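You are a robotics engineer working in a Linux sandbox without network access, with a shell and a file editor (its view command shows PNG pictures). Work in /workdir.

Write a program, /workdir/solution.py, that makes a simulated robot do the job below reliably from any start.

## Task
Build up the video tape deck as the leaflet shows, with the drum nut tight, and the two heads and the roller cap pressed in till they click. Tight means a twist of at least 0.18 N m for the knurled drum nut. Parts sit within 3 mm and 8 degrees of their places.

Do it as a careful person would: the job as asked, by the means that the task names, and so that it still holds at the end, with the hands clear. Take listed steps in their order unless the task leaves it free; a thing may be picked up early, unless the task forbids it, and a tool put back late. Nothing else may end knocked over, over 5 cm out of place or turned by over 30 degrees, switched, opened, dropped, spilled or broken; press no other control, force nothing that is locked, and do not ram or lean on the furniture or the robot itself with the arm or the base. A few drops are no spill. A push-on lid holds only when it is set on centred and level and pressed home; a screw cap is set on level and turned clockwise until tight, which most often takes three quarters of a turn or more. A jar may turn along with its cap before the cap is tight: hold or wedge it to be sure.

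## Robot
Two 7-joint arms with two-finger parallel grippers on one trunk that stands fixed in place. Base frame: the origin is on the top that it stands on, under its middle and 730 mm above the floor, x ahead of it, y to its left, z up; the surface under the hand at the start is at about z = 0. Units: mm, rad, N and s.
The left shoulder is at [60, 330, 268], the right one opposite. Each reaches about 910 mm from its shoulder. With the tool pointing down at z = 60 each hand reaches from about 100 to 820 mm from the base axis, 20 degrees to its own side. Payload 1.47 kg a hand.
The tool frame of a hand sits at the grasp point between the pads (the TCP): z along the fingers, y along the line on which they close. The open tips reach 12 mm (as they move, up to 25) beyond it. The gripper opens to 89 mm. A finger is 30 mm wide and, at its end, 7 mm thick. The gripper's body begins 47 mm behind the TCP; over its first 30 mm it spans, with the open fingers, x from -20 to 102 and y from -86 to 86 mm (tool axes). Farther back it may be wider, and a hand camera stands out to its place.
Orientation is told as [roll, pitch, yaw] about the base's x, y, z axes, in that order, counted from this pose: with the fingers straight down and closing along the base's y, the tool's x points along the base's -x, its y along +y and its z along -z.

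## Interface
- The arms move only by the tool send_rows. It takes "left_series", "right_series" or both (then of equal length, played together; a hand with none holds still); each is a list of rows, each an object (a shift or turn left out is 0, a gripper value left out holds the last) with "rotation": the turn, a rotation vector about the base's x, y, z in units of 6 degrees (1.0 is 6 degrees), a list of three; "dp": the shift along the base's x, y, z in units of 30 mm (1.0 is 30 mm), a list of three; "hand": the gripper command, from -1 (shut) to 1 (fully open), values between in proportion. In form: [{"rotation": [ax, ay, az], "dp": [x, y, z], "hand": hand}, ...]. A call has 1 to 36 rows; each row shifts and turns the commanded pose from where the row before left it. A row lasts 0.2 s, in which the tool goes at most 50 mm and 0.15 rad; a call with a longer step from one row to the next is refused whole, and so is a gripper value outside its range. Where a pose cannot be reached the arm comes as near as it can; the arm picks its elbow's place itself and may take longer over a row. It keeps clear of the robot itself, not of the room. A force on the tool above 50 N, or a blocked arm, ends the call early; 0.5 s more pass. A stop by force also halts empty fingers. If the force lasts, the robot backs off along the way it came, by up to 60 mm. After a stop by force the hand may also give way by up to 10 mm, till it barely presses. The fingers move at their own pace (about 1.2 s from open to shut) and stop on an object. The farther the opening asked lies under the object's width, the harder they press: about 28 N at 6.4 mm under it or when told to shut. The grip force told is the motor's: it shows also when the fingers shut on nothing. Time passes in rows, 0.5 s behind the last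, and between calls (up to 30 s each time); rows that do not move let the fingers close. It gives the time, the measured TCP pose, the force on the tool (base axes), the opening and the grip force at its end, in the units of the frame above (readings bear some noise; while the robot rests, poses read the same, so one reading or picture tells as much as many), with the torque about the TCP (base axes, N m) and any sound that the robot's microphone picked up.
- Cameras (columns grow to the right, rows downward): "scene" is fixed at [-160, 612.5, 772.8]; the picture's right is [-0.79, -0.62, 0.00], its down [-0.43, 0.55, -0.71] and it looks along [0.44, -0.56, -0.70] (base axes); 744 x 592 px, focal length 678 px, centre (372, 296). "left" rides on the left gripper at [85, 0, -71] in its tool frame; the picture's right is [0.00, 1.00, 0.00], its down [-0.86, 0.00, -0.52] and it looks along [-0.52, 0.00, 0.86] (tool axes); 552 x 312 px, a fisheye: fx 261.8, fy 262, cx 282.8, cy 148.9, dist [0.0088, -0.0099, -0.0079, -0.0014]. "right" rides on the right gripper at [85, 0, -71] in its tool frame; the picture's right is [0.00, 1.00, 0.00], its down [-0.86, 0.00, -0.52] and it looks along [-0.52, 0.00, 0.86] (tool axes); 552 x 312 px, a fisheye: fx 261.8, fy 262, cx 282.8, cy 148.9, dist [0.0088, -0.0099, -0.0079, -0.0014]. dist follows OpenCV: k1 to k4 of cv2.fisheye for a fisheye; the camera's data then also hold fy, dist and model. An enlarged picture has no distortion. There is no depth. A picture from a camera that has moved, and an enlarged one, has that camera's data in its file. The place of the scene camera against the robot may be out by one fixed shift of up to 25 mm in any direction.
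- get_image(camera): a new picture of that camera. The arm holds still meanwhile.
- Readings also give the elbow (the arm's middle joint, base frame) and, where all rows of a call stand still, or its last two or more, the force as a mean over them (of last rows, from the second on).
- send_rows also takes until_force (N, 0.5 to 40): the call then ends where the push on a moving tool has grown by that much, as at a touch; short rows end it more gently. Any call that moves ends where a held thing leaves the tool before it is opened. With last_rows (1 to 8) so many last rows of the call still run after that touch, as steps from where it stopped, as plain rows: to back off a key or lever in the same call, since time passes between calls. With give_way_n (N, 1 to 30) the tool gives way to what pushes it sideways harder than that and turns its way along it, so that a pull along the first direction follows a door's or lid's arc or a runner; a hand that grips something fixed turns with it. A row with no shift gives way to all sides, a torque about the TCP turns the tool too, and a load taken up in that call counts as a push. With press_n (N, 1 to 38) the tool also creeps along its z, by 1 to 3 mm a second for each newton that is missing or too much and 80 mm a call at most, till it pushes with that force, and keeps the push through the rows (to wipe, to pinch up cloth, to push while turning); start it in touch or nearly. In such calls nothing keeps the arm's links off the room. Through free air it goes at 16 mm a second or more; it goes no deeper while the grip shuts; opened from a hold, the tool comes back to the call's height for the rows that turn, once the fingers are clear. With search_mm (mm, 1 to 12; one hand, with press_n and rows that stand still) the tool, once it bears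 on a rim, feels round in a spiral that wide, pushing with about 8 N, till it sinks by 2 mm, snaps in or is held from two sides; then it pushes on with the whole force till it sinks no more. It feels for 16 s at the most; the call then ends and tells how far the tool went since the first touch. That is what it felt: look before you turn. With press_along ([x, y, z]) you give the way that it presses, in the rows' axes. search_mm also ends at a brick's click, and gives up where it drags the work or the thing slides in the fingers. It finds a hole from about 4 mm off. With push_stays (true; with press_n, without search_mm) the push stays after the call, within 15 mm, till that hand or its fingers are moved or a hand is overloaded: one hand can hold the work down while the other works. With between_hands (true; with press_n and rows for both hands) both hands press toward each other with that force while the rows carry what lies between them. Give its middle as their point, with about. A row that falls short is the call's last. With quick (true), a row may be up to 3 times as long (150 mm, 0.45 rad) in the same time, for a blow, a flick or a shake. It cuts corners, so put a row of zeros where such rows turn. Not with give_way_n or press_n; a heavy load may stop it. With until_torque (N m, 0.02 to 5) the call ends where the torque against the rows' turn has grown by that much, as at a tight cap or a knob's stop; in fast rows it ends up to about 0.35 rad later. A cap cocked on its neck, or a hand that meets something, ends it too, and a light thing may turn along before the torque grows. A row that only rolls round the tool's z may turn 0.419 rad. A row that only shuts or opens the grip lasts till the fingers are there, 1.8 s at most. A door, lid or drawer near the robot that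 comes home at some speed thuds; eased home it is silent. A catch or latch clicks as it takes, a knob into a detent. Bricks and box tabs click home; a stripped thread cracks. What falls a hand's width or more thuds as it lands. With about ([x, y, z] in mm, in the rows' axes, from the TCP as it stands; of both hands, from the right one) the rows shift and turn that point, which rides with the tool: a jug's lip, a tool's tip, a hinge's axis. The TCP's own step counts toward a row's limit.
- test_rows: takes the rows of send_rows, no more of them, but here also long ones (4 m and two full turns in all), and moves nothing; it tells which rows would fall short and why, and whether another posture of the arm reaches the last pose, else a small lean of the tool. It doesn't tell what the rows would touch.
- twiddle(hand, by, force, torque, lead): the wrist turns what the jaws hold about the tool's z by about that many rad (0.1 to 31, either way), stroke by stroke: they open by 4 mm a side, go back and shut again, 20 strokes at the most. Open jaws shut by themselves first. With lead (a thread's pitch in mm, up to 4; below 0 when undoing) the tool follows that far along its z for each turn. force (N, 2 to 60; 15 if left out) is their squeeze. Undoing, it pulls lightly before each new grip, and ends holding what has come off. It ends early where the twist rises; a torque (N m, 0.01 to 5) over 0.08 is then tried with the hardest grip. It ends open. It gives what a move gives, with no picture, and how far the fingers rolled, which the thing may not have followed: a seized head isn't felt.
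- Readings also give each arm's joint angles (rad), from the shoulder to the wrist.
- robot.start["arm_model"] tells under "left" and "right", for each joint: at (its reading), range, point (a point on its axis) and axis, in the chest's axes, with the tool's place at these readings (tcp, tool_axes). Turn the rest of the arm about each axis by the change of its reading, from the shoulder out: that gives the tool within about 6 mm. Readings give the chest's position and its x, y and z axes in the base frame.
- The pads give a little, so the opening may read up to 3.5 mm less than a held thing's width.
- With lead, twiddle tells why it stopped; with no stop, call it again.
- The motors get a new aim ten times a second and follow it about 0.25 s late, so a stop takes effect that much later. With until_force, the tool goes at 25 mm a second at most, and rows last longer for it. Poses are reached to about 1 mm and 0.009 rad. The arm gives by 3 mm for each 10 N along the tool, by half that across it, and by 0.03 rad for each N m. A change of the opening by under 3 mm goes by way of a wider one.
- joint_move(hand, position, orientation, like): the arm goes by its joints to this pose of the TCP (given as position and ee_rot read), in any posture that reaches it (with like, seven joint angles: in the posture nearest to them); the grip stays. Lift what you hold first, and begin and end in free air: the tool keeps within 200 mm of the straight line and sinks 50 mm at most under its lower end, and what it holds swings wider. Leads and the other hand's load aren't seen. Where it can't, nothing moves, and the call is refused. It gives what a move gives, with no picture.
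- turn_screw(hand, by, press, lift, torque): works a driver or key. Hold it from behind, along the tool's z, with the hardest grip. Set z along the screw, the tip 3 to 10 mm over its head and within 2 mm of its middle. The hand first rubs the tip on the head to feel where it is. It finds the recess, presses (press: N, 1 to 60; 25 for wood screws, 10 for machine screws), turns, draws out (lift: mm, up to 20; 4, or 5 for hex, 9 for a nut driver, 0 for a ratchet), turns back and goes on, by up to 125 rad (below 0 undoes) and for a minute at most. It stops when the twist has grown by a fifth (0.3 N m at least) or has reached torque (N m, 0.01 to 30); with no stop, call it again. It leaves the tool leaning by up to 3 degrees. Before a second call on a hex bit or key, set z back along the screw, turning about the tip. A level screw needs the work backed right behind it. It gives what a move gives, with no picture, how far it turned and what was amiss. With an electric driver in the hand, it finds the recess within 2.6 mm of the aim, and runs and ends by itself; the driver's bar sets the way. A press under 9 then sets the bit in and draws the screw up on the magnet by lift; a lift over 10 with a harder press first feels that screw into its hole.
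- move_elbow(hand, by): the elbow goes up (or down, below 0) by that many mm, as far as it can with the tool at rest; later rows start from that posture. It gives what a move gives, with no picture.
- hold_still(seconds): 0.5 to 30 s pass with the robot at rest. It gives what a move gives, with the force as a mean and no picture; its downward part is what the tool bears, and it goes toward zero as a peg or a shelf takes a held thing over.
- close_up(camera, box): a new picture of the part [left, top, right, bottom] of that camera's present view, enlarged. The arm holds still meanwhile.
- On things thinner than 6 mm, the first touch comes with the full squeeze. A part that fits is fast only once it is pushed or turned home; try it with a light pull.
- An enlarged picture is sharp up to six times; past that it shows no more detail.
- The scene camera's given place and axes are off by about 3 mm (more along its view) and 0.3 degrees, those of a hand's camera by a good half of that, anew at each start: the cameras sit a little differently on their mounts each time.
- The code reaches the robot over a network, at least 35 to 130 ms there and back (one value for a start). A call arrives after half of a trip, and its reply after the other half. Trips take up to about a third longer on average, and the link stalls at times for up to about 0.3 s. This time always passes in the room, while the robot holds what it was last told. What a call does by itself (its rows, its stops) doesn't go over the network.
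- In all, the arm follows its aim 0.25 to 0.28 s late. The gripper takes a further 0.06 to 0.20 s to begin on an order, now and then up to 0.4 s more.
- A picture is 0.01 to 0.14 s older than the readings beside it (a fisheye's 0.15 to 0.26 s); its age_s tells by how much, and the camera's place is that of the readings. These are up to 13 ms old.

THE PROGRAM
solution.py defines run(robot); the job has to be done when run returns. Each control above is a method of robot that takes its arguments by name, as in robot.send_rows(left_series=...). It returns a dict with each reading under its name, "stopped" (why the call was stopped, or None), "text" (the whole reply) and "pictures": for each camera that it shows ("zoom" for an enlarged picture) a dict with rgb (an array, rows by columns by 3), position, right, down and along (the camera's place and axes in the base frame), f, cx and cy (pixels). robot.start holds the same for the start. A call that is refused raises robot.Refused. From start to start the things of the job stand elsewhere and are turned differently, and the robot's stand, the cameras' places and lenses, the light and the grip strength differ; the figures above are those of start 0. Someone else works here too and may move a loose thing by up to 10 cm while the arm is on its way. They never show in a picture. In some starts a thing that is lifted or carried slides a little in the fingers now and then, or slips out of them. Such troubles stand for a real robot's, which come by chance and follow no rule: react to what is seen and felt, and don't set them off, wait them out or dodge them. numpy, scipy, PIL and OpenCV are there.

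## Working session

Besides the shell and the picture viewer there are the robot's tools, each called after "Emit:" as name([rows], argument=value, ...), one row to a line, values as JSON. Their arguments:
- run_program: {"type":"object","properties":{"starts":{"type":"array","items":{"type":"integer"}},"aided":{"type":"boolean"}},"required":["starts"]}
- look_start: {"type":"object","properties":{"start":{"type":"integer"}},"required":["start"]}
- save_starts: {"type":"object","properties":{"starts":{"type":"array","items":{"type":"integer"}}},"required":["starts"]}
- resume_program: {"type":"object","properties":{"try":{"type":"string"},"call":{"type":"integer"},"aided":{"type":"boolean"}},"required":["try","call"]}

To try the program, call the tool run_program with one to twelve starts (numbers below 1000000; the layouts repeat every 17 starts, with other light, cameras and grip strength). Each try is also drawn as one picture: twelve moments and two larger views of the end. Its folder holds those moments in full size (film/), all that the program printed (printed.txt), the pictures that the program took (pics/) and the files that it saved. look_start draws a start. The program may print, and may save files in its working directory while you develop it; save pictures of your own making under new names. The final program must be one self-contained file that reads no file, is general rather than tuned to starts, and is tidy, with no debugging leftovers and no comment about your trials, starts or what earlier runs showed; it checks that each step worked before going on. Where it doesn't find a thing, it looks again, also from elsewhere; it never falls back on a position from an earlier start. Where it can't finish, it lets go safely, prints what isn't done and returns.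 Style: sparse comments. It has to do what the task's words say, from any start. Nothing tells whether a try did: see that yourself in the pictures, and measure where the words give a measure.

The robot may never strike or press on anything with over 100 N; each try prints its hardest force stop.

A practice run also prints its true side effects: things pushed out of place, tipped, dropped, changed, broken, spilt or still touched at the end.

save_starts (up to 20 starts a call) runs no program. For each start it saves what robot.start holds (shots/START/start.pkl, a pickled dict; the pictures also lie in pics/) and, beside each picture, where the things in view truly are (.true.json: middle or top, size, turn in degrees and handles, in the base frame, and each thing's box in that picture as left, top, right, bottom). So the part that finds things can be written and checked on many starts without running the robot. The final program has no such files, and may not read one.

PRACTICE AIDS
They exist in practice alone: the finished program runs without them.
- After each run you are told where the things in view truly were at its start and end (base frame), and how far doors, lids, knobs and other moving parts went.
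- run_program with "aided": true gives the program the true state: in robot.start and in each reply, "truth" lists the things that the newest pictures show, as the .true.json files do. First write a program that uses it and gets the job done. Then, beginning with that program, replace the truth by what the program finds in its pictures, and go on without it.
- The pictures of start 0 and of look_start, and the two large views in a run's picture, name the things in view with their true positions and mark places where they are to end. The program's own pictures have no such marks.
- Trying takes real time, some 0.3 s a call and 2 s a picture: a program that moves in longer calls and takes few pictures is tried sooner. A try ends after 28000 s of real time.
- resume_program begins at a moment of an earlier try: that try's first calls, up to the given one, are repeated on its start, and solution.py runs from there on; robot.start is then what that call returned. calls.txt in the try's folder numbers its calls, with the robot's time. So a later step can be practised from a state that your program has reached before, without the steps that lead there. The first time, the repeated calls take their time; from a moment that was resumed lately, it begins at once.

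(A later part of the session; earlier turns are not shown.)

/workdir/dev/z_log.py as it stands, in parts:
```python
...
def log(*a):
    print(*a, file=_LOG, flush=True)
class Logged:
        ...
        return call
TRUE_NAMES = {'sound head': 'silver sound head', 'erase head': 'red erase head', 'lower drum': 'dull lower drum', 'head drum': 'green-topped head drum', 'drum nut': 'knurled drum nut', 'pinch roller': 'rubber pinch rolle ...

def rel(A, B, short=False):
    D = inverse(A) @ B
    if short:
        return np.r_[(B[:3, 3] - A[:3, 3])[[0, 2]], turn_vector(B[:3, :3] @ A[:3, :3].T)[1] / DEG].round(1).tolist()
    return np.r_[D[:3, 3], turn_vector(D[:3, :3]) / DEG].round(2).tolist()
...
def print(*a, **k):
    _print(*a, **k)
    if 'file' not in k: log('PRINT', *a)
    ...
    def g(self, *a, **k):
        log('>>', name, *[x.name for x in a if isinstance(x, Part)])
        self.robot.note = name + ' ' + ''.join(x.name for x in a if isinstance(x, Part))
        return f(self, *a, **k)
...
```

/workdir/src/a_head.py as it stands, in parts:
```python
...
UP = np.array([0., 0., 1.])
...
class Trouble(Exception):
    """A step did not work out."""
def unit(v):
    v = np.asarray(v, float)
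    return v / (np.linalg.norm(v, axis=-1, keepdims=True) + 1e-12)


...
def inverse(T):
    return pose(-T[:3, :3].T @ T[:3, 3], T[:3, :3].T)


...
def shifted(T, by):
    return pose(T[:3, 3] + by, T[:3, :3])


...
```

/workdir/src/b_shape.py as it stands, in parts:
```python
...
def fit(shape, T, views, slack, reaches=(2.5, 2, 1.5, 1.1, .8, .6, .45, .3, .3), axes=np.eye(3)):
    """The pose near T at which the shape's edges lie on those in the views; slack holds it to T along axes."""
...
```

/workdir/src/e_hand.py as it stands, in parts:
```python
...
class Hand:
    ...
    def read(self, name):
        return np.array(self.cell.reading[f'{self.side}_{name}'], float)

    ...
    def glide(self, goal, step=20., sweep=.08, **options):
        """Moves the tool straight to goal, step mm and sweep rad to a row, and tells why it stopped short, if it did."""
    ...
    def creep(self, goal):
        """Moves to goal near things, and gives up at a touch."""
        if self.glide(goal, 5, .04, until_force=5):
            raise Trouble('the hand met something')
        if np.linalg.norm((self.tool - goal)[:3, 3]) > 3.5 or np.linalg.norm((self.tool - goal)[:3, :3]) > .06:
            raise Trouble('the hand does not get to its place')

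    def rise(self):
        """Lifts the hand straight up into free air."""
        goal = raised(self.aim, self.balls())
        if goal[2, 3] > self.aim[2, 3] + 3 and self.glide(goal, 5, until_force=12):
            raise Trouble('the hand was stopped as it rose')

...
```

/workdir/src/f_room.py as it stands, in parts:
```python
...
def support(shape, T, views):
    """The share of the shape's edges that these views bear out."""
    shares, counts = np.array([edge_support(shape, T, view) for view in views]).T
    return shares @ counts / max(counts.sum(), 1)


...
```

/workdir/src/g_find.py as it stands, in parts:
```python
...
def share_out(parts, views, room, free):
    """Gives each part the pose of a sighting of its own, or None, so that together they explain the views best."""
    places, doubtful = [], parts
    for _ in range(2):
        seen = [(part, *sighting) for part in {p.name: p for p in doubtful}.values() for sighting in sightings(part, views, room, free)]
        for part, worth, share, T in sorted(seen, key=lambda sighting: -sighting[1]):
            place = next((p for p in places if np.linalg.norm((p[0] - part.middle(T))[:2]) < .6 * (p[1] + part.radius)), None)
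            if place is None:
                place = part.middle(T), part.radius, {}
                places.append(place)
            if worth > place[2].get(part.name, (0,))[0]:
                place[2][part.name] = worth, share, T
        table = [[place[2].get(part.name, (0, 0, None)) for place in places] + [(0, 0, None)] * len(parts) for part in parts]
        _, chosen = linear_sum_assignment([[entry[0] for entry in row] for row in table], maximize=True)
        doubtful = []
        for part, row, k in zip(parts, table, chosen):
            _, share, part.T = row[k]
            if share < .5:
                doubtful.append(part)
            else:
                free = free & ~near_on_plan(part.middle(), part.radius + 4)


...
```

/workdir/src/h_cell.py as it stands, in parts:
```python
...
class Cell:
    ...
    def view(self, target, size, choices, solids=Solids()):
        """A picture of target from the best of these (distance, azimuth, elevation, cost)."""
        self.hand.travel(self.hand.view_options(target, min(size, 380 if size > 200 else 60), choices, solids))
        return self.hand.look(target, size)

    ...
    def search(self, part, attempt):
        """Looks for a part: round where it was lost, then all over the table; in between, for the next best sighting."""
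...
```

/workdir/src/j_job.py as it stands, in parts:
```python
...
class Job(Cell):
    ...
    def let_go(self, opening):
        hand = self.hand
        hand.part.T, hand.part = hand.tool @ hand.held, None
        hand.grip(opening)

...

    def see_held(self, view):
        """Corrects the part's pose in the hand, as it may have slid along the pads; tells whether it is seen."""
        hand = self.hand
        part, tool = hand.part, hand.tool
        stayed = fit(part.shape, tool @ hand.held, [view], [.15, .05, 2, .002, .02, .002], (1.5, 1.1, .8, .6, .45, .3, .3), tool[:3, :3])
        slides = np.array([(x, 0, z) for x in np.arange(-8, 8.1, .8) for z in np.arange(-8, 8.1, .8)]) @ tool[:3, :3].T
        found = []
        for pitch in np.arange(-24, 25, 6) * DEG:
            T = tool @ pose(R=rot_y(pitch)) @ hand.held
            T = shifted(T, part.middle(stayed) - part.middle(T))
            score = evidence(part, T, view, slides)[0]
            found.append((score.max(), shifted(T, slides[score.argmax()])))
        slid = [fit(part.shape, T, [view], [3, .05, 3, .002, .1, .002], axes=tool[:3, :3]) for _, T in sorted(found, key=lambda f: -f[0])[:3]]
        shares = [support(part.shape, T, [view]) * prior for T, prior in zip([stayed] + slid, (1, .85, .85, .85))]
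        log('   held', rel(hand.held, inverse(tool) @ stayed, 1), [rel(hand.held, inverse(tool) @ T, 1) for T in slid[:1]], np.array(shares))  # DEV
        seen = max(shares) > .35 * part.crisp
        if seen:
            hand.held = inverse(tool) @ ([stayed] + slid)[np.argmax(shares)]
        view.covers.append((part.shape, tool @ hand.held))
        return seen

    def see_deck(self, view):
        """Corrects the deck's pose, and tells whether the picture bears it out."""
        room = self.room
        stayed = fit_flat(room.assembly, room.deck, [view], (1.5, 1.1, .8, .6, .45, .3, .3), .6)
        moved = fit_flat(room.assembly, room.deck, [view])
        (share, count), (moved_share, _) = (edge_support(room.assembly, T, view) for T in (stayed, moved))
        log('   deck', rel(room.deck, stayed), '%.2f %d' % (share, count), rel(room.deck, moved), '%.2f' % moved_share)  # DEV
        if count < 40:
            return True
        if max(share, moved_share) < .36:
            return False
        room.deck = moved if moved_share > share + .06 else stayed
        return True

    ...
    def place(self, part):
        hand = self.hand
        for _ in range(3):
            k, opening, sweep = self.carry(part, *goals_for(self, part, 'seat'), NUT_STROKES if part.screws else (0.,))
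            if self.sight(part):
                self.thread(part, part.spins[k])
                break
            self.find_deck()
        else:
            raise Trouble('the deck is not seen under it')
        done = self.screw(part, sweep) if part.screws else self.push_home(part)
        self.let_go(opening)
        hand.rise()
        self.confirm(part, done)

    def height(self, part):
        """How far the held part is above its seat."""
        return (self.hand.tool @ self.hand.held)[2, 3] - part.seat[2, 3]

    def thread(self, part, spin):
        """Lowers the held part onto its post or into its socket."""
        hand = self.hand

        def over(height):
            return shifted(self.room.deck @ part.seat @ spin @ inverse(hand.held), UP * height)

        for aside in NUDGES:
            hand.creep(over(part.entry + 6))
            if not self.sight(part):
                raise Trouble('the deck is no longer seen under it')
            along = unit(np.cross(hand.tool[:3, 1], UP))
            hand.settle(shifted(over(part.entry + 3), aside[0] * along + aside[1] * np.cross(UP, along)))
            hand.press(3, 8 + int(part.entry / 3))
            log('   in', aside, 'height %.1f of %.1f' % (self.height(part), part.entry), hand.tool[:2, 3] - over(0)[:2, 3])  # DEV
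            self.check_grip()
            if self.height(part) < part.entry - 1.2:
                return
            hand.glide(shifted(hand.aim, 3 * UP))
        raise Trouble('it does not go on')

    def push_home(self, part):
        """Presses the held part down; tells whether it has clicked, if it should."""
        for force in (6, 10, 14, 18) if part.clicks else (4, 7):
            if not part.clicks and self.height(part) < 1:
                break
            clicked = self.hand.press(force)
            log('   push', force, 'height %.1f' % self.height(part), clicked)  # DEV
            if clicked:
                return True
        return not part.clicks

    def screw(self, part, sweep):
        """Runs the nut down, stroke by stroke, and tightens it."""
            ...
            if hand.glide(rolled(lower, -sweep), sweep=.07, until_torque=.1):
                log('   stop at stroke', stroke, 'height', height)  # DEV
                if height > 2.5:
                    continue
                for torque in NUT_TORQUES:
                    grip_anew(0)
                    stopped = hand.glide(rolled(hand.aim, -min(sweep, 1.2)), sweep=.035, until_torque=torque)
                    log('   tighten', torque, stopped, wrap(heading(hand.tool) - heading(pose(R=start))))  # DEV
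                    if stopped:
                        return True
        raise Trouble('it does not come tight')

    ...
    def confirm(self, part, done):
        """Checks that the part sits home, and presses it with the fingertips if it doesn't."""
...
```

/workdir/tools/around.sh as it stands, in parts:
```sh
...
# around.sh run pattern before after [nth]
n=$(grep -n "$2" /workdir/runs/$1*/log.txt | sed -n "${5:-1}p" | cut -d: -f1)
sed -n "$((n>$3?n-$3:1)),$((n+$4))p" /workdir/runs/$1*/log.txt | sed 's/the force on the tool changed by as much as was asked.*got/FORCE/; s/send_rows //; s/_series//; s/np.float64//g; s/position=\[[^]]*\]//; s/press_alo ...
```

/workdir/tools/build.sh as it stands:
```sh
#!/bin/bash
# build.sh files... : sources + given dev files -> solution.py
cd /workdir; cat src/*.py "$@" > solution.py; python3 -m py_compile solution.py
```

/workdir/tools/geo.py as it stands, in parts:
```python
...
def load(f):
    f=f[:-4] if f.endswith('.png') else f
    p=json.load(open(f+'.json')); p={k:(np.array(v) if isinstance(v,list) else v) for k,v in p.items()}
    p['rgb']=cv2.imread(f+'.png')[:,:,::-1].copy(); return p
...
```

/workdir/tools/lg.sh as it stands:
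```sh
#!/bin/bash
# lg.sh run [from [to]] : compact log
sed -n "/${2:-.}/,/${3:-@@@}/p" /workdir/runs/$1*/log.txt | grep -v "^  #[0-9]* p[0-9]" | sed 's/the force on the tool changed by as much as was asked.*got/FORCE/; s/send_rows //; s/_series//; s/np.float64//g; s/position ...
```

View /workdir/out/m.png

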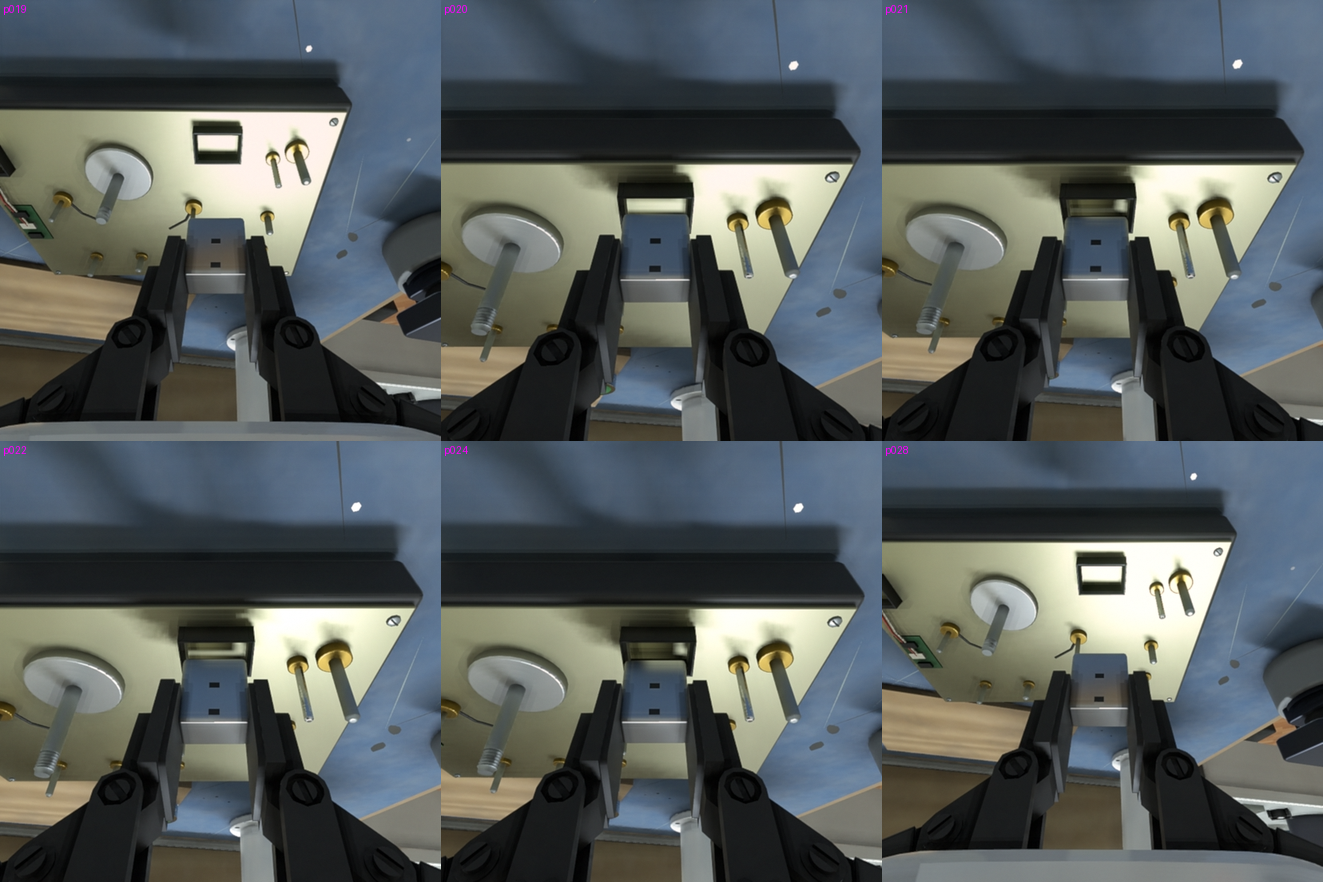

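```bash
cd /workdir && cat > tools/t_slides.py <<'EOF'
import json,glob,re,sys,numpy as np
np.set_printoptions(precision=1,suppress=True,linewidth=200)
exec(open('/workdir/dev/z_log.py').read().split('TRUE_NAMES')[1].split('\n')[0].join(['TN','']))
n=0
for run in sorted(glob.glob('/workdir/runs/'+sys.argv[1])):
    pic=None; prev=None
    for l in open(run+'/log.txt'):
        m=re.match(r'  #\d+ (p\d+) ',l)
        if m: pic=m[1]
        if l.startswith('>> take'): prev=None; name=l[8:].strip()
        if l.startswith('   held'):
            d=json.load(open(run+'/'+pic+'.json')); T=np.array(d['left'] if d['cam']=='left' else d['right_'])
            c=[T[:3,:3].T@(np.array(t['centre'])-T[:3,3]) for t in d['truth'] or [] if t['name']==TN[name]]
            if not c: continue
            c=min(c,key=np.linalg.norm); tilt=[t['tilt'] for t in d['truth'] if t['name']==TN[name]]
            v=[float(x) for x in re.findall(r'-?\d+\.?\d*',l.replace('np.float64',''))]; sh=v[6:10]; n+=1
            moved=prev is not None and np.linalg.norm(c-prev)>1.6
            if np.argmax(sh)>0 or moved or abs(v[1])>1.5 or (prev is None and abs(c[0])>40): print(run[-11:],pic,name,'true',c,'moved' ,None if prev is None else (c-prev)[[0,2]],'tilt',tilt,'| stay',v[:3],'slid',v[3:6],sh)
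            prev=c
print(n)
EOF
python3 tools/t_slides.py '01[68]*'
```

```text
016_start56 p020 sound head true [ 0.6 -0.1 27.1] moved [-0.4 -0. ] tilt [1] | stay [0.0, 0.0, 0.4] slid [3.0, -2.7, 1.3] [0.52, 0.49, 0.5, 0.54]
016_start56 p059 pinch roller true [-0.5 -0.  23.4] moved [ 1.  -0.2] tilt [0] | stay [-0.0, 0.1, 0.2] slid [-2.2, 2.1, -0.6] [0.55, 0.56, 0.53, 0.53]
016_start60 p062 guide roller true [ 0.   0.5 30.9] moved None tilt [0, 0] | stay [0.0, 1.2, -0.1] slid [3.6, 6.1, 2.3] [0.11, 0.46, 0.38, 0.37]
016_start60 p100 clutch wheel true [ 2.2  0.  28.9] moved None tilt [0] | stay [-0.1, -0.4, 0.9] slid [-0.7, 0.4, 1.0] [0.5, 0.49, 0.57, 0.49]
016_start62 p061 pinch roller true [ 1.5 -0.4 22.9] moved None tilt [0] | stay [-0.0, -0.1, -0.1] slid [-2.1, 1.6, -1.2] [0.57, 0.61, 0.6, 0.53]
016_start62 p097 clutch wheel true [ 0.2 -0.2 26.7] moved None tilt [0] | stay [-0.1, -0.6, -0.4] slid [-2.7, 2.8, -0.7] [0.55, 0.55, 0.56, 0.36]
016_start62 p101 clutch wheel true [ 1.1  0.6 26.3] moved None tilt [0] | stay [-0.1, -0.9, 0.4] slid [-2.8, 2.6, 0.3] [0.44, 0.55, 0.35, 0.54]
016_start66 p027 erase head true [ 1.5  0.6 29.4] moved [1.2 2.4] tilt [0] | stay [0.0, 3.2, 0.1] slid [3.3, 0.6, 2.9] [0.7, 0.69, 0.68, 0.44]
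018_start54 p055 pinch roller true [ 0.  -0.2 24.6] moved None tilt [0] | stay [-0.0, -0.1, 0.3] slid [-3.5, 3.1, -0.8] [0.57, 0.59, 0.6, 0.59]
018_start54 p065 pinch roller true [-0.3 -0.1 22.4] moved None tilt [0] | stay [-0.0, -0.2, 0.0] slid [-2.4, 1.7, -1.0] [0.56, 0.59, 0.59, 0.55]
018_start64 p020 sound head true [ 1.3  0.3 28.2] moved [-0.2  0.3] tilt [0] | stay [0.0, 0.1, 0.4] slid [3.6, -3.1, 1.6] [0.59, 0.64, 0.61, 0.61]
018_start64 p024 sound head true [ 1.4 -0.4 27.8] moved [-0.4  0. ] tilt [2] | stay [-0.0, 0.0, 0.0] slid [-1.5, 1.5, -0.3] [0.54, 0.55, 0.51, 0.5]
018_start64 p028 sound head true [ 1.8  0.1 28.2] moved [ 0.2 -0.1] tilt [1] | stay [-0.0, -0.0, 0.2] slid [-1.8, 1.1, -1.3] [0.5, 0.52, 0.43, 0.54]
018_start64 p074 guide roller true [-2.6  0.1 30.1] moved None tilt [0, 1] | stay [-0.0, -0.5, 0.1] slid [-1.3, 2.6, -1.0] [0.33, 0.52, 0.36, 0.47]
018_start64 p102 clutch wheel true [ 0.2 -0.  25.4] moved None tilt [0] | stay [-0.1, -0.8, 0.7] slid [-1.6, 1.3, 1.0] [0.48, 0.57, 0.37, 0.57]
018_start66 p090 clutch wheel true [-0.7 -0.5 28. ] moved None tilt [1] | stay [-0.0, -0.4, 0.3] slid [-3.2, 2.8, -0.6] [0.4, 0.56, 0.48, 0.37]
018_start68 p023 sound head true [-10.3   0.   30.6] moved None tilt [0] | stay [-0.0, -0.4, -1.5] slid [-5.6, 4.2, -2.4] [0.54, 0.55, 0.65, 0.65]
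018_start68 p099 clutch wheel true [-0.9  0.3 26.1] moved None tilt [0] | stay [-0.1, -0.6, 0.7] slid [-3.0, 3.1, -0.1] [0.55, 0.56, 0.55, 0.58]
018_start72 p025 erase head true [ 0.4 -0.4 23.9] moved None tilt [0] | stay [-0.0, -0.2, -0.3] slid [-0.8, 0.0, -1.8] [0.51, 0.55, 0.54, 0.55]
018_start72 p085 clutch wheel true [-0.7  0.4 25.5] moved None tilt [1] | stay [-0.0, -0.5, 0.1] slid [-2.7, 2.5, -0.5] [0.51, 0.58, 0.58, 0.37]
018_start76 p085 clutch wheel true [-0.7 -0.3 24.6] moved None tilt [1] | stay [-0.0, -0.6, -0.0] slid [-2.6, 2.2, -1.2] [0.54, 0.55, 0.55, 0.35]
372
```

```bash
cd /workdir && cat > tools/t_slides2.py <<'EOF'
import json,glob,re,sys,numpy as np
np.set_printoptions(precision=1,suppress=True,linewidth=200)
exec(open('/workdir/dev/z_log.py').read().split('TRUE_NAMES')[1].split('\n')[0].join(['TN','']))
n=0; E=[]
for run in sorted(glob.glob('/workdir/runs/'+sys.argv[1])):
    pic=None; base=None; state=None
    def centre(pic,p=None):
        d=json.load(open(run+'/'+pic+'.json')); T=np.array(d['left'] if d['cam']=='left' else d['right_'])
        p=T[:3,3] if p is None else p
        c=[(T[:3,:3].T@(np.array(t['centre'])-p),t['tilt'],T) for t in d['truth'] or [] if t['name']==TN[name]]
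        return min(c,key=lambda c:np.linalg.norm(c[0])) if c else None
    for l in open(run+'/log.txt'):
        m=re.match(r'  #\d+ (p\d+) ',l)
        if m: pic=m[1]
        if l.startswith('>> take'): base=None; name=l[8:].strip(); state='take'
        m=re.search(r'-> \[([^]]*)\].* g(\d+)',l)
        if state=='take' and m and int(m[2])>15:
            base=centre(pic,np.array([float(x) for x in m[1].split(',')])); state='held'; last=base and base[0]
        if l.startswith('   held') and base:
            c=centre(pic)
            if not c: continue
            n+=1; dv=c[0]-last
            if np.hypot(dv[0],dv[2])>2: print(run[-11:],pic,name,'moved',dv[[0,2]],'down at take',-base[2][2,:3],'now',-c[2][2,:3],'tilt',base[1],c[1],l.replace('np.float64','').strip()[:100]); last=c[0]
print(n)
EOF
python3 tools/t_slides2.py '01[3-8]*' 2>&1 | tail -40
```

```text
015_start35 p019 sound head moved [1.  3.7] down at take [0.3 0.  1. ] now [ 0.3 -0.   1. ] tilt 0 0 held [0.0, 0.7, -0.0] [[-0.3, 1.8, -15.9]] [0.22 0.45 0.56 0.54]
015_start43 p027 erase head moved [0.3 2.2] down at take [0. 0. 1.] now [-0. -0.  1.] tilt 0 1 held [-0.0, 2.4, -0.2] [[-0.4, 3.7, 2.8]] [0.64 0.56 0.53 0.54]
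016_start60 p062 guide roller moved [0.6 9. ] down at take [ 0. -0.  1.] now [ 0. -0.  1.] tilt 0 0 held [0.0, 1.2, -0.1] [[3.6, 6.1, 2.3]] [0.11 0.46 0.38 0.37]
016_start66 p027 erase head moved [0.4 2.8] down at take [ 0.3 -0.   1. ] now [0.3 0.  1. ] tilt 0 0 held [0.0, 3.2, 0.1] [[3.3, 0.6, 2.9]] [0.7  0.69 0.68 0.44]
Traceback (most recent call last):
  File "/workdir/tools/t_slides2.py", line 12, in <module>
    for l in open(run+'/log.txt'):
             ~~~~^^^^^^^^^^^^^^^^
FileNotFoundError: [Errno 2] No such file or directory: '/workdir/runs/017_start52/log.txt'
```

```bash
cd /workdir && python3 tools/t_slides2.py '018*' | tail; python3 - <<'EOF'
import glob,re,collections
H=collections.defaultdict(list)
for f in sorted(glob.glob('/workdir/runs/01[68]*/log.txt')):
    for l in open(f):
        if l.startswith('>> place'): name=l[9:].strip()
        m=re.match(r'   in \((.*)\) height (\S+) of (\S+)',l)
        if m: H[name,m[3]].append(m[2])
for k,v in H.items(): print(k,' '.join(v))
EOF
W=200 tools/lg.sh 018_start54 'place pinch' 'take roller cap' | grep -v "left=1 \|right=1 \|joint_move" | head -40;  W=300 tools/lg.sh 018_start68 | grep -B4 "does not get to its place"
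```

```text
220
('sound head', '9.5') 7.0 6.8 8.0 6.8 6.9 6.6 6.3 7.0 6.9 7.5 10.1 10.2 11.3 11.5 10.3 10.2 10.2 9.9 7.2 7.1 6.4 7.5 7.1 6.3
('erase head', '9.5') 6.7 6.4 7.3 6.1 6.1 7.4 6.4 6.1 6.8 6.4 6.6 7.0 6.4 6.5
('lower drum', '43.0') 18.8 32.7 19.6 21.9 22.5 20.2 18.8 19.0 22.4 19.3 18.9 17.8 22.0
('head drum', '25.0') 8.6 8.3 10.1 8.3 10.8 8.9 10.5 8.5 11.6 7.3 8.2 8.1 9.0
('drum nut', '9.0') 7.7 7.4 7.3 7.5 7.5 7.4 7.6 7.4 7.9 7.8 7.7 7.0
('pinch roller', '31.0') 26.7 27.7 20.1 27.3 12.9 29.0 26.9 28.1 11.9 14.8 22.2 27.7
('roller cap', '9.0') 2.0 2.0 2.2 1.5 2.2 2.6 1.8 2.2 2.2 1.8 1.7
('guide roller', '21.0') 4.7 5.3 7.3 6.6 23.7 23.3 23.4 21.3 23.4 23.3 23.1 19.3 7.3 8.3 6.2 7.8 13.3 7.5 4.9 6.7 17.6 19.0 9.6 10.5 7.3 7.0 10.7 8.2 8.7
('small gear', '19.0') 10.1 6.9 4.7 14.9 5.7 4.6 5.2 4.6 6.9 4.6 5.2
('large gear', '19.0') 4.6 5.8 6.8 5.5 4.7 6.3 7.8 4.4 6.3 6.9 4.3
('clutch wheel', '17.0') 11.8 13.6 13.2 11.9 7.0 13.3 13.2 12.5 11.8 12.2 11.0
('black reel', '21.0') 5.8 13.3 5.9 12.5 18.8 8.1 6.4 5.9 7.7 5.3 18.3
('grey reel', '21.0') 18.3 9.9 6.0 9.2 5.3 5.8 8.2 8.2 9.6 5.7 9.8
>> place pinch roller
 held [-0.0 -0.1 0.3] [[-3.5 3.1 -0.8]] [0.57 0.59 0.6 0.59]
 deck [-0.05 0.2 0.0 0.0 0.0 -0.13] 0.62 674 [-0.06 0.21 0.0 0.0 0.0 -0.15] 0.62
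 #409 950s right=7 until_force=5 -> [250.5 -67.3 112.3] F[0.5 -0.2 0.8] M[-0.01 0.0 -0.01] w21.7 g24 
 held [0.0 0.1 0.4] [[0.3 -0.1 0.9]] [0.75 0.65 0.63 0.63]
 deck [-0.41 -0.09 0.0 0.0 0.0 -0.02] 0.65 437 [-0.43 -0.09 0.0 0.0 0.0 -0.02] 0.65
 #415 960s right=18 press_n=3 press_along=[0 0 -1] -> [250.1 -68.1 104.2] F[-1.0 -0.2 0.7] M[-0.01 0.01 -0.01] w21.7 g25 
 in (0 0) height 29.0 of 31.0 [-0.66 -0.14]
 #416 962s right=6 press_n=4 press_along=[0 0 -1] -> [250.1 -68.0 104.2] F[-1.7 -0.3 3.5] M[0.01 0.0 0.03] w21.7 g25 
 push 4 height 29.0 False
 #417 964s right=6 press_n=7 press_along=[0 0 -1] -> [250.2 -67.9 104.2] F[-0.8 -1.5 5.7] M[-0.05 -0.01 -0.03] w21.7 g25 
 push 7 height 29.0 False
 #418 966s right=2 -> [250.2 -67.9 104.2] F[-0.8 0.7 0.4] M[0.01 -0.03 0.05] w35.7 g0 
 #419 969s right=6 until_force=12 -> [250.5 -67.9 129.0] F[0.9 -0.3 0.6] M[-0.05 -0.03 -0.02] w35.7 g0 
>> confirm pinch roller
 seat [-0.01 0.02 3.91 -0.17 -0.11 0.0] share -0.10 edges 0.21
 seat [-0.03 -0.07 5.02 0.24 -0.11 0.0] share -0.08 edges 0.20
PRINT pinch roller: it is not seen on its seat
>> back_off
>> inspect pinch roller
 pin 1 1 [257.6 -68.24 44.99] lean 1 share 0.06 edges 0.25
>> search pinch roller
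>> inspect pinch roller
 pin 1 1 [184.3 -64.42 11.05] lean 0 share 0.80 edges 0.80
 pin 2 1 [184.05 -64.89 11.06] lean 0 share 0.82 edges 0.68
 plan right seat ('3.9' 'pitch 0' array([ 0.  0.  33.85]) (22.0)) 5s
>> take pinch roller
 #443 1018s right=2 -> [204.0 49.7 183.3] F[-0.4 1.1 0.7] M[0.0 0.02 0.01] w35.7 g0 
 #446 1028s right=15 until_force=5 -> [184.2 -63.3 56.7] F[-0.2 0.7 -0.5] M[0.0 0.0 0.03] w35.7 g0 
 #455 1037s right=5 until_force=5 -> [183.9 -63.9 32.9] F[0.8 -0.5 0.5] M[0.01 0.0 -0.01] w35.7 g0 
 #456 1039s right=2 -> [183.8 -64.2 33.1] F[0.0 0.3 0.3] M[0.01 0.01 -0.03] w21.3 g25 
 #457 1044s right=22 until_force=12 -> [183.7 -64.6 141.6] F[0.7 -0.4 -0.7] M[0.01 0.0 -0.01] w21.3 g25 
>> place pinch roller
 held [-0.0 -0.2 0.0] [[-2.4 1.7 -1.0]] [0.56 0.59 0.59 0.55]
 deck [0.27 0.26 0.0 0.0 0.0 -0.06] 0.69 424 [0.27 0.29 0.0 0.0 0.0 -0.07] 0.69
 #461 1051s right=7 until_force=5 -> [257.7 -67.1 110.4] F[-0.2 0.0 0.0] M[0.0 0.01 -0.01] w21.3 g24 
 held [0.0 0.0 0.0] [[0.5 -0.5 -0.0]] [0.72 0.61 0.61 0.61]
 deck [-0.06 -0.16 0.0 0.0 0.0 0.07] 0.73 255 [-0.05 -0.19 0.0 0.0 0.0 0.09] 0.73
 #472 1065s right=18 press_n=3 press_along=[0 0 -1] -> [258.6 -65.9 100.7] F[3.0 0.2 2.7] M[-0.01 -0.11 -0.03] w21.3 g25 
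 in (0 0) height 26.9 of 31.0 [0.72 0.53]
 #257 603s joint_move hand=left -> [408.9 19.3 150.6] F[-0.9 0.3 -2.0] M[0.0 0.0 0.0] w57.8 g27 
 held [-0.0 -0.5 -0.1] [[-0.5 -0.2 -0.5]] [0.73 0.64 0.63 0.63]
 deck [-0.02 -0.23 0.0 0.0 0.0 -0.05] 0.60 460 [-0.02 -0.25 0.0 0.0 0.0 -0.07] 0.60
 #260 609s left=8 until_force=5 -> [405.4 13.8 112.3] F[0.2 0.1 -0.9] M[0.0 -0.02 0.01] w57.8 g27 
PRINT head drum: the hand does not get to its place
```

```bash
cd /workdir && W=300 tools/lg.sh 018_start68 | grep -B12 -A14 "does not get to its place" | cut -c1-150; python3 - <<'EOF'
import glob,re,collections
H=collections.defaultdict(list)
for f in sorted(glob.glob('/workdir/runs/01[68]*/log.txt')):
    last=None
    for l in open(f):
        if l.startswith('>> place'): name=l[9:].strip(); last=None
        m=re.match(r'   push (\d+) height (\S+)',l)
        if m: last=m[2]+'@'+m[1]
        if l.startswith('>> confirm'): H[name].append(last)
for k,v in H.items(): print(k,*v)
EOF
```

```text
 #248 582s joint_move hand=left -> [412.9 139.2 179.2] F[0.5 0.2 0.4] M[-0.01 -0.03 0.0] w72.3 g0 
 #249 583s joint_move hand=left -> [475.6 206.1 122.8] F[-0.1 -0.4 0.1] M[0.01 0.01 0.01] w72.3 g0 
 #250 587s left=14 until_force=5 -> [475.0 207.4 54.6] F[-0.4 -0.5 0.0] M[0.01 0.02 -0.01] w72.3 g0 
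 #253 590s left=1 -> [475.1 206.4 55.9] F[-0.3 0.9 0.0] M[0.02 -0.02 -0.04] w72.3 g0 
 #254 592s left=5 until_force=5 -> [475.9 206.4 33.2] F[1.4 0.1 -0.5] M[0.02 0.04 -0.01] w72.3 g0 
 #255 594s left=2 -> [475.4 206.3 32.9] F[-0.2 -0.6 0.0] M[0.05 0.01 -0.02] w57.8 g28 
 #256 599s left=24 until_force=12 -> [475.6 207.0 149.0] F[-0.5 0.3 -1.2] M[-0.04 0.0 0.01] w57.8 g28 
>> place head drum
 #257 603s joint_move hand=left -> [408.9 19.3 150.6] F[-0.9 0.3 -2.0] M[0.0 0.0 0.0] w57.8 g27 
 held [-0.0 -0.5 -0.1] [[-0.5 -0.2 -0.5]] [0.73 0.64 0.63 0.63]
 deck [-0.02 -0.23 0.0 0.0 0.0 -0.05] 0.60 460 [-0.02 -0.25 0.0 0.0 0.0 -0.07] 0.60
 #260 609s left=8 until_force=5 -> [405.4 13.8 112.3] F[0.2 0.1 -0.9] M[0.0 -0.02 0.01] w57.8 g27 
PRINT head drum: the hand does not get to its place
>> back_off
 #262 614s left=8 until_force=12 -> [406.6 14.2 148.7] F[0.8 -0.5 -1.0] M[0.0 0.04 0.0] w57.8 g28 
>> place head drum
 #263 616s joint_move hand=left -> [407.2 16.9 149.7] F[0.2 -0.4 -0.4] M[0.04 -0.02 0.02] w57.8 g28 
 held [-0.0 -0.0 0.0] [[-0.4 0.3 -0.3]] [0.74 0.64 0.37 0.64]
 deck [-0.13 0.05 0.0 0.0 0.0 -0.04] 0.61 482 [-0.14 0.05 0.0 0.0 0.0 -0.04] 0.61
 #266 620s left=8 until_force=5 -> [407.9 18.3 112.0] F[-0.4 -0.5 -1.5] M[0.0 0.03 -0.04] w57.8 g28 
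 held [-0.0 0.1 -0.1] [[-0.4 0.3 -0.4]] [0.81 0.69 0.69 0.21]
 deck [0.13 -0.19 0.0 0.0 0.0 0.05] 0.56 288 [0.13 -0.19 0.0 0.0 0.0 0.05] 0.55
 #269 624s left=1 -> [408.0 18.3 108.6] F[-0.2 -0.9 -1.6] M[0.0 0.01 0.02] w57.8 g27 
 #270 625s left=1 -> [406.8 18.2 108.2] F[-0.4 0.0 -1.7] M[0.01 0.01 0.01] w57.8 g27 
 #271 626s left=1 -> [406.8 17.2 109.1] F[0.1 0.4 -1.2] M[0.02 0.01 0.01] w57.8 g27 
 #272 630s left=16 press_n=3 press_along=[0 0 -1] -> [407.0 17.8 89.6] F[-0.1 0.3 -0.9] M[0.0 0.0 0.03] w57.8 g28 
 in (0 0) height 8.2 of 25.0 [-0.21 0.47]
sound head 0.0@14 0.2@14 1.7@14 -0.0@14 -0.0@14 0.5@10 -0.3@14 1.2@10 -0.1@14 0.6@14 0.5@14 0.2@14 1.0@10 0.6@14 0.3@14 -0.5@14
erase head -0.4@14 0.6@10 0.0@14 -0.7@14 -0.5@14 0.1@14 -0.6@14 1.1@10 -0.4@14 -0.4@14 -0.3@14 -0.0@14 -0.1@14 -0.5@14
lower drum -0.2@7 18.3@7 0.1@7 -0.2@7 0.1@7 0.3@7 -0.0@7 0.1@7 -0.4@7 -0.2@7 0.1@7 0.3@7 -0.2@7
head drum -0.5@4 0.2@4 0.7@4 0.0@4 0.2@7 -0.2@4 -0.1@7 0.1@4 -0.0@7 0.0@4 0.2@4 0.1@4 0.0@4
drum nut None None None None None None None None None None None
pinch roller 26.3@7 8.7@7 -0.2@7 26.9@7 0.3@7 29.0@7 26.4@7 8.2@7 0.1@7 0.1@7 9.8@7 8.4@7
roller cap 0.8@10 0.4@10 1.0@10 0.2@10 1.3@10 0.7@10 0.8@10 0.9@10 0.4@10 0.6@10 0.4@10
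guide roller 0.7@4 0.3@4 1.3@7 0.5@4 2.1@7 0.1@4 0.3@4 0.1@4 -0.2@4 -0.6@7 0.2@4 0.5@4 -0.4@4 -0.2@7 -0.0@7 0.1@7 0.7@4 0.3@4 0.7@4 0.7@7 0.0@4 -0.2@4
small gear 0.1@7 -0.3@4 0.3@4 -0.6@7 0.1@4 -0.1@4 -0.0@4 -0.4@4 -0.1@4 0.7@4 0.2@4
large gear -0.2@4 0.2@4 -0.0@4 0.5@4 1.2@7 -0.1@4 0.5@4 0.7@4 -0.2@4 0.1@4 -0.5@4
clutch wheel 10.6@7 12.5@7 7.2@7 10.6@7 -0.3@4 0.2@7 11.2@7 11.7@7 6.7@7 11.1@7 10.6@7
black reel 0.1@4 -0.4@7 0.2@4 -0.5@7 0.2@7 0.1@4 0.0@4 0.5@4 -0.1@4 -0.1@4 0.0@7
grey reel 3.1@7 -0.1@7 0.4@4 0.5@4 0.5@4 0.4@4 -0.2@4 0.5@4 0.1@4 0.2@4 -0.0@7
```

```bash
cd /workdir && python3 - <<'EOF'
def sub(f,a,b):
    s=open(f).read(); assert s.count(a)==1,(f,a,s.count(a)); open(f,'w').write(s.replace(a,b))
s=open('src/j_job.py').read()
a,b=s.index('    def see_held('),s.index('    def see_deck(')
s=s[:a]+'''    def see_held(self, view):
        """Corrects the part's pose in the hand, as it may have slid down along the pads; tells whether it is seen."""
        hand = self.hand
        part, tool = hand.part, hand.tool
        across = tool[:3, 1]
        ahead = unit(np.cross(across, UP))
        axes = np.c_[ahead, across, np.cross(ahead, across)]
        poses = [fit(part.shape, shifted(tool @ hand.held, -slide * axes[:, 2]), [view], [.15, .05, 2, .002, .015, .002],
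                     (1.5, 1.1, .8, .6, .45, .3, .3), axes) for slide in range(0, 15, 2)]
        shares = [support(part.shape, T, [view]) * (.8 if k else 1) for k, T in enumerate(poses)]
        log('   held', rel(hand.held, inverse(tool) @ poses[0], 1), [rel(hand.held, inverse(tool) @ poses[1 + np.argmax(shares[1:])], 1)], np.array(shares))  # DEV
        seen = max(shares) > .35 * part.crisp
        if seen:
            hand.held = inverse(tool) @ poses[np.argmax(shares)]
        view.covers.append((part.shape, tool @ hand.held))
        return seen

'''+s[b:]
open('src/j_job.py','w').write(s)
sub('src/j_job.py','''                self.thread(part, part.spins[k])
                break
''','''                break
''')
sub('src/j_job.py','''        done = self.screw(part, sweep) if part.screws else self.push_home(part)
        self.let_go(opening)
        hand.rise()
        self.confirm(part, done)
''','''        clicked = self.thread(part, part.spins[k])
        if part.screws:
            self.screw(part, sweep)
        self.let_go(opening)
        hand.rise()
        self.confirm(part, clicked or not part.clicks)
''')
sub('src/j_job.py','''        """Lowers the held part onto its post or into its socket."""''','''        """Lowers the held part onto its post or into its socket, and pushes it home; tells whether it has clicked."""''')
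sub('src/j_job.py','''            if self.height(part) < part.entry - 1.2:
                return
            hand.glide(shifted(hand.aim, 3 * UP))
''','''            if self.height(part) < part.entry - 1.2:
                clicked = not part.screws and self.push_home(part)
                if clicked or part.screws or self.height(part) < part.entry * .6:
                    return clicked
            hand.glide(shifted(hand.aim, 3 * UP))
''')
sub('src/j_job.py','''        """Presses the held part down; tells whether it has clicked, if it should."""
''','')
sub('src/j_job.py','''        return not part.clicks

    def screw''','''        return False

    def screw''')
sub('src/j_job.py','''                    if stopped:
                        return True
''','''                    if stopped:
                        return
''')
sub('src/e_hand.py','''        if self.glide(goal, 5, .04, until_force=5):
            raise Trouble('the hand met something')
        if np.linalg.norm((self.tool - goal)[:3, 3]) > 3.5 or np.linalg.norm((self.tool - goal)[:3, :3]) > .06:
            raise Trouble('the hand does not get to its place')
''','''        for _ in range(2):
            if self.glide(goal, 5, .04, until_force=5):
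                raise Trouble('the hand met something')
            if np.linalg.norm((self.tool - goal)[:3, 3]) < 3.5 and np.linalg.norm((self.tool - goal)[:3, :3]) < .06:
                return
        raise Trouble('the hand does not get to its place')
''')
EOF
sed -i 's/sh=v\[6:10\]/sh=v[6:]/' tools/t_slides.py
for r in 52 54 64 66 68 72 76; do grep "tighten\|stop at stroke" runs/018_start$r/log.txt | sed 's/the twist.*(\([^)]*\))/\1/' | cut -c1-140 | tr '\n' ' '; echo; done; grep -h -A1 "stop at stroke" runs/018_start52/log.txt | cut -c1-200;  grep -h -B1 "tighten" runs/018_start{52,54,64}/log.txt | cut -c1-420; grep -c "press_on" runs/018*/log.txt; grep -c REFUSED runs/018*/log.txt | tr '\n' ' '
```

```text
   stop at stroke 18 height 0.33530673821791623    tighten 0.27 stopped in row 12 (left hand): the torque grew by the amount asked; the commanded pose is now the measured one -0.3751706618 
   stop at stroke 19 height 0    tighten 0.27 stopped in row 23 (left hand): the torque grew by the amount asked; the commanded pose is now the measured one -0.7501807756 
   stop at stroke 19 height 0.03528923000936679    tighten 0.27 stopped in row 18 (left hand): the torque grew by the amount asked; the commanded pose is now the measured one -0.5870719661 
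   stop at stroke 19 height 0    tighten 0.27 stopped in row 21 (left hand): the torque grew by the amount asked; the commanded pose is now the measured one -0.6651221722 
   stop at stroke 18 height 0.6202340352225022    tighten 0.27 stopped in row 14 (left hand): the torque grew by the amount asked; the commanded pose is now the measured one -0.4220158663 
   stop at stroke 18 height 0.5350116109139336    tighten 0.27 stopped in row 11 (left hand): the torque grew by the amount asked; the commanded pose is now the measured one -0.3531329646 
   stop at stroke 19 height 0    tighten 0.27 stopped in row 12 (left hand): the torque grew by the amount asked; the commanded pose is now the measured one -0.3653350044 
   stop at stroke 18 height 0.33530673821791623
  #359 859s send_rows left_series=2 -> [322.7, -92.2, 104.5] F[-0.7, 0.7, -0.8] M[0.02, 0.0, 0.01] w33.9 g0 
  #363 871s send_rows left_series=35 until_torque=0.27 -> [323.0, -92.3, 103.1] F[1.0, -0.2, 0.5] M[-0.09, -0.01, -0.02] w25.6 g28 stopped in row 12 (left hand): the torque grew by the amount asked; the commanded pose is now the measured one
   tighten 0.27 stopped in row 12 (left hand): the torque grew by the amount asked; the commanded pose is now the measured one -0.37517066184672965
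--
  #379 883s send_rows left_series=35 until_torque=0.27 -> [384.7, -85.6, 103.7] F[-0.2, 0.4, -0.2] M[0.01, 0.02, -0.05] w26.2 g25 stopped in row 23 (left hand): the torque grew by the amount asked; the commanded pose is now the measured one
   tighten 0.27 stopped in row 23 (left hand): the torque grew by the amount asked; the commanded pose is now the measured one -0.7501807756789045
--
  #460 958s send_rows left_series=35 until_torque=0.27 -> [333.6, -15.9, 101.5] F[0.5, -0.5, 0.1] M[0.01, -0.01, -0.02] w25.6 g28 stopped in row 18 (left hand): the torque grew by the amount asked; the commanded pose is now the measured one
   tighten 0.27 stopped in row 18 (left hand): the torque grew by the amount asked; the commanded pose is now the measured one -0.5870719661071693
runs/018_start52/log.txt:0
runs/018_start54/log.txt:0
runs/018_start64/log.txt:0
runs/018_start66/log.txt:1
runs/018_start68/log.txt:0
runs/018_start72/log.txt:0
runs/018_start74/log.txt:0
runs/018_start76/log.txt:0
runs/018_start52/log.txt:2 runs/018_start54/log.txt:1 runs/018_start64/log.txt:3 runs/018_start66/log.txt:11 runs/018_start68/log.txt:3 runs/018_start72/log.txt:3 runs/018_start74/log.txt:0 runs/018_start76/log.txt:0 
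```

```bash
cd /workdir && tools/build.sh dev/z_log.py && du -sh runs && df -h /workdir | tail -1
```

```text
2.9G	runs
/dev/vda        252G  4.4G   77G   6% /
```

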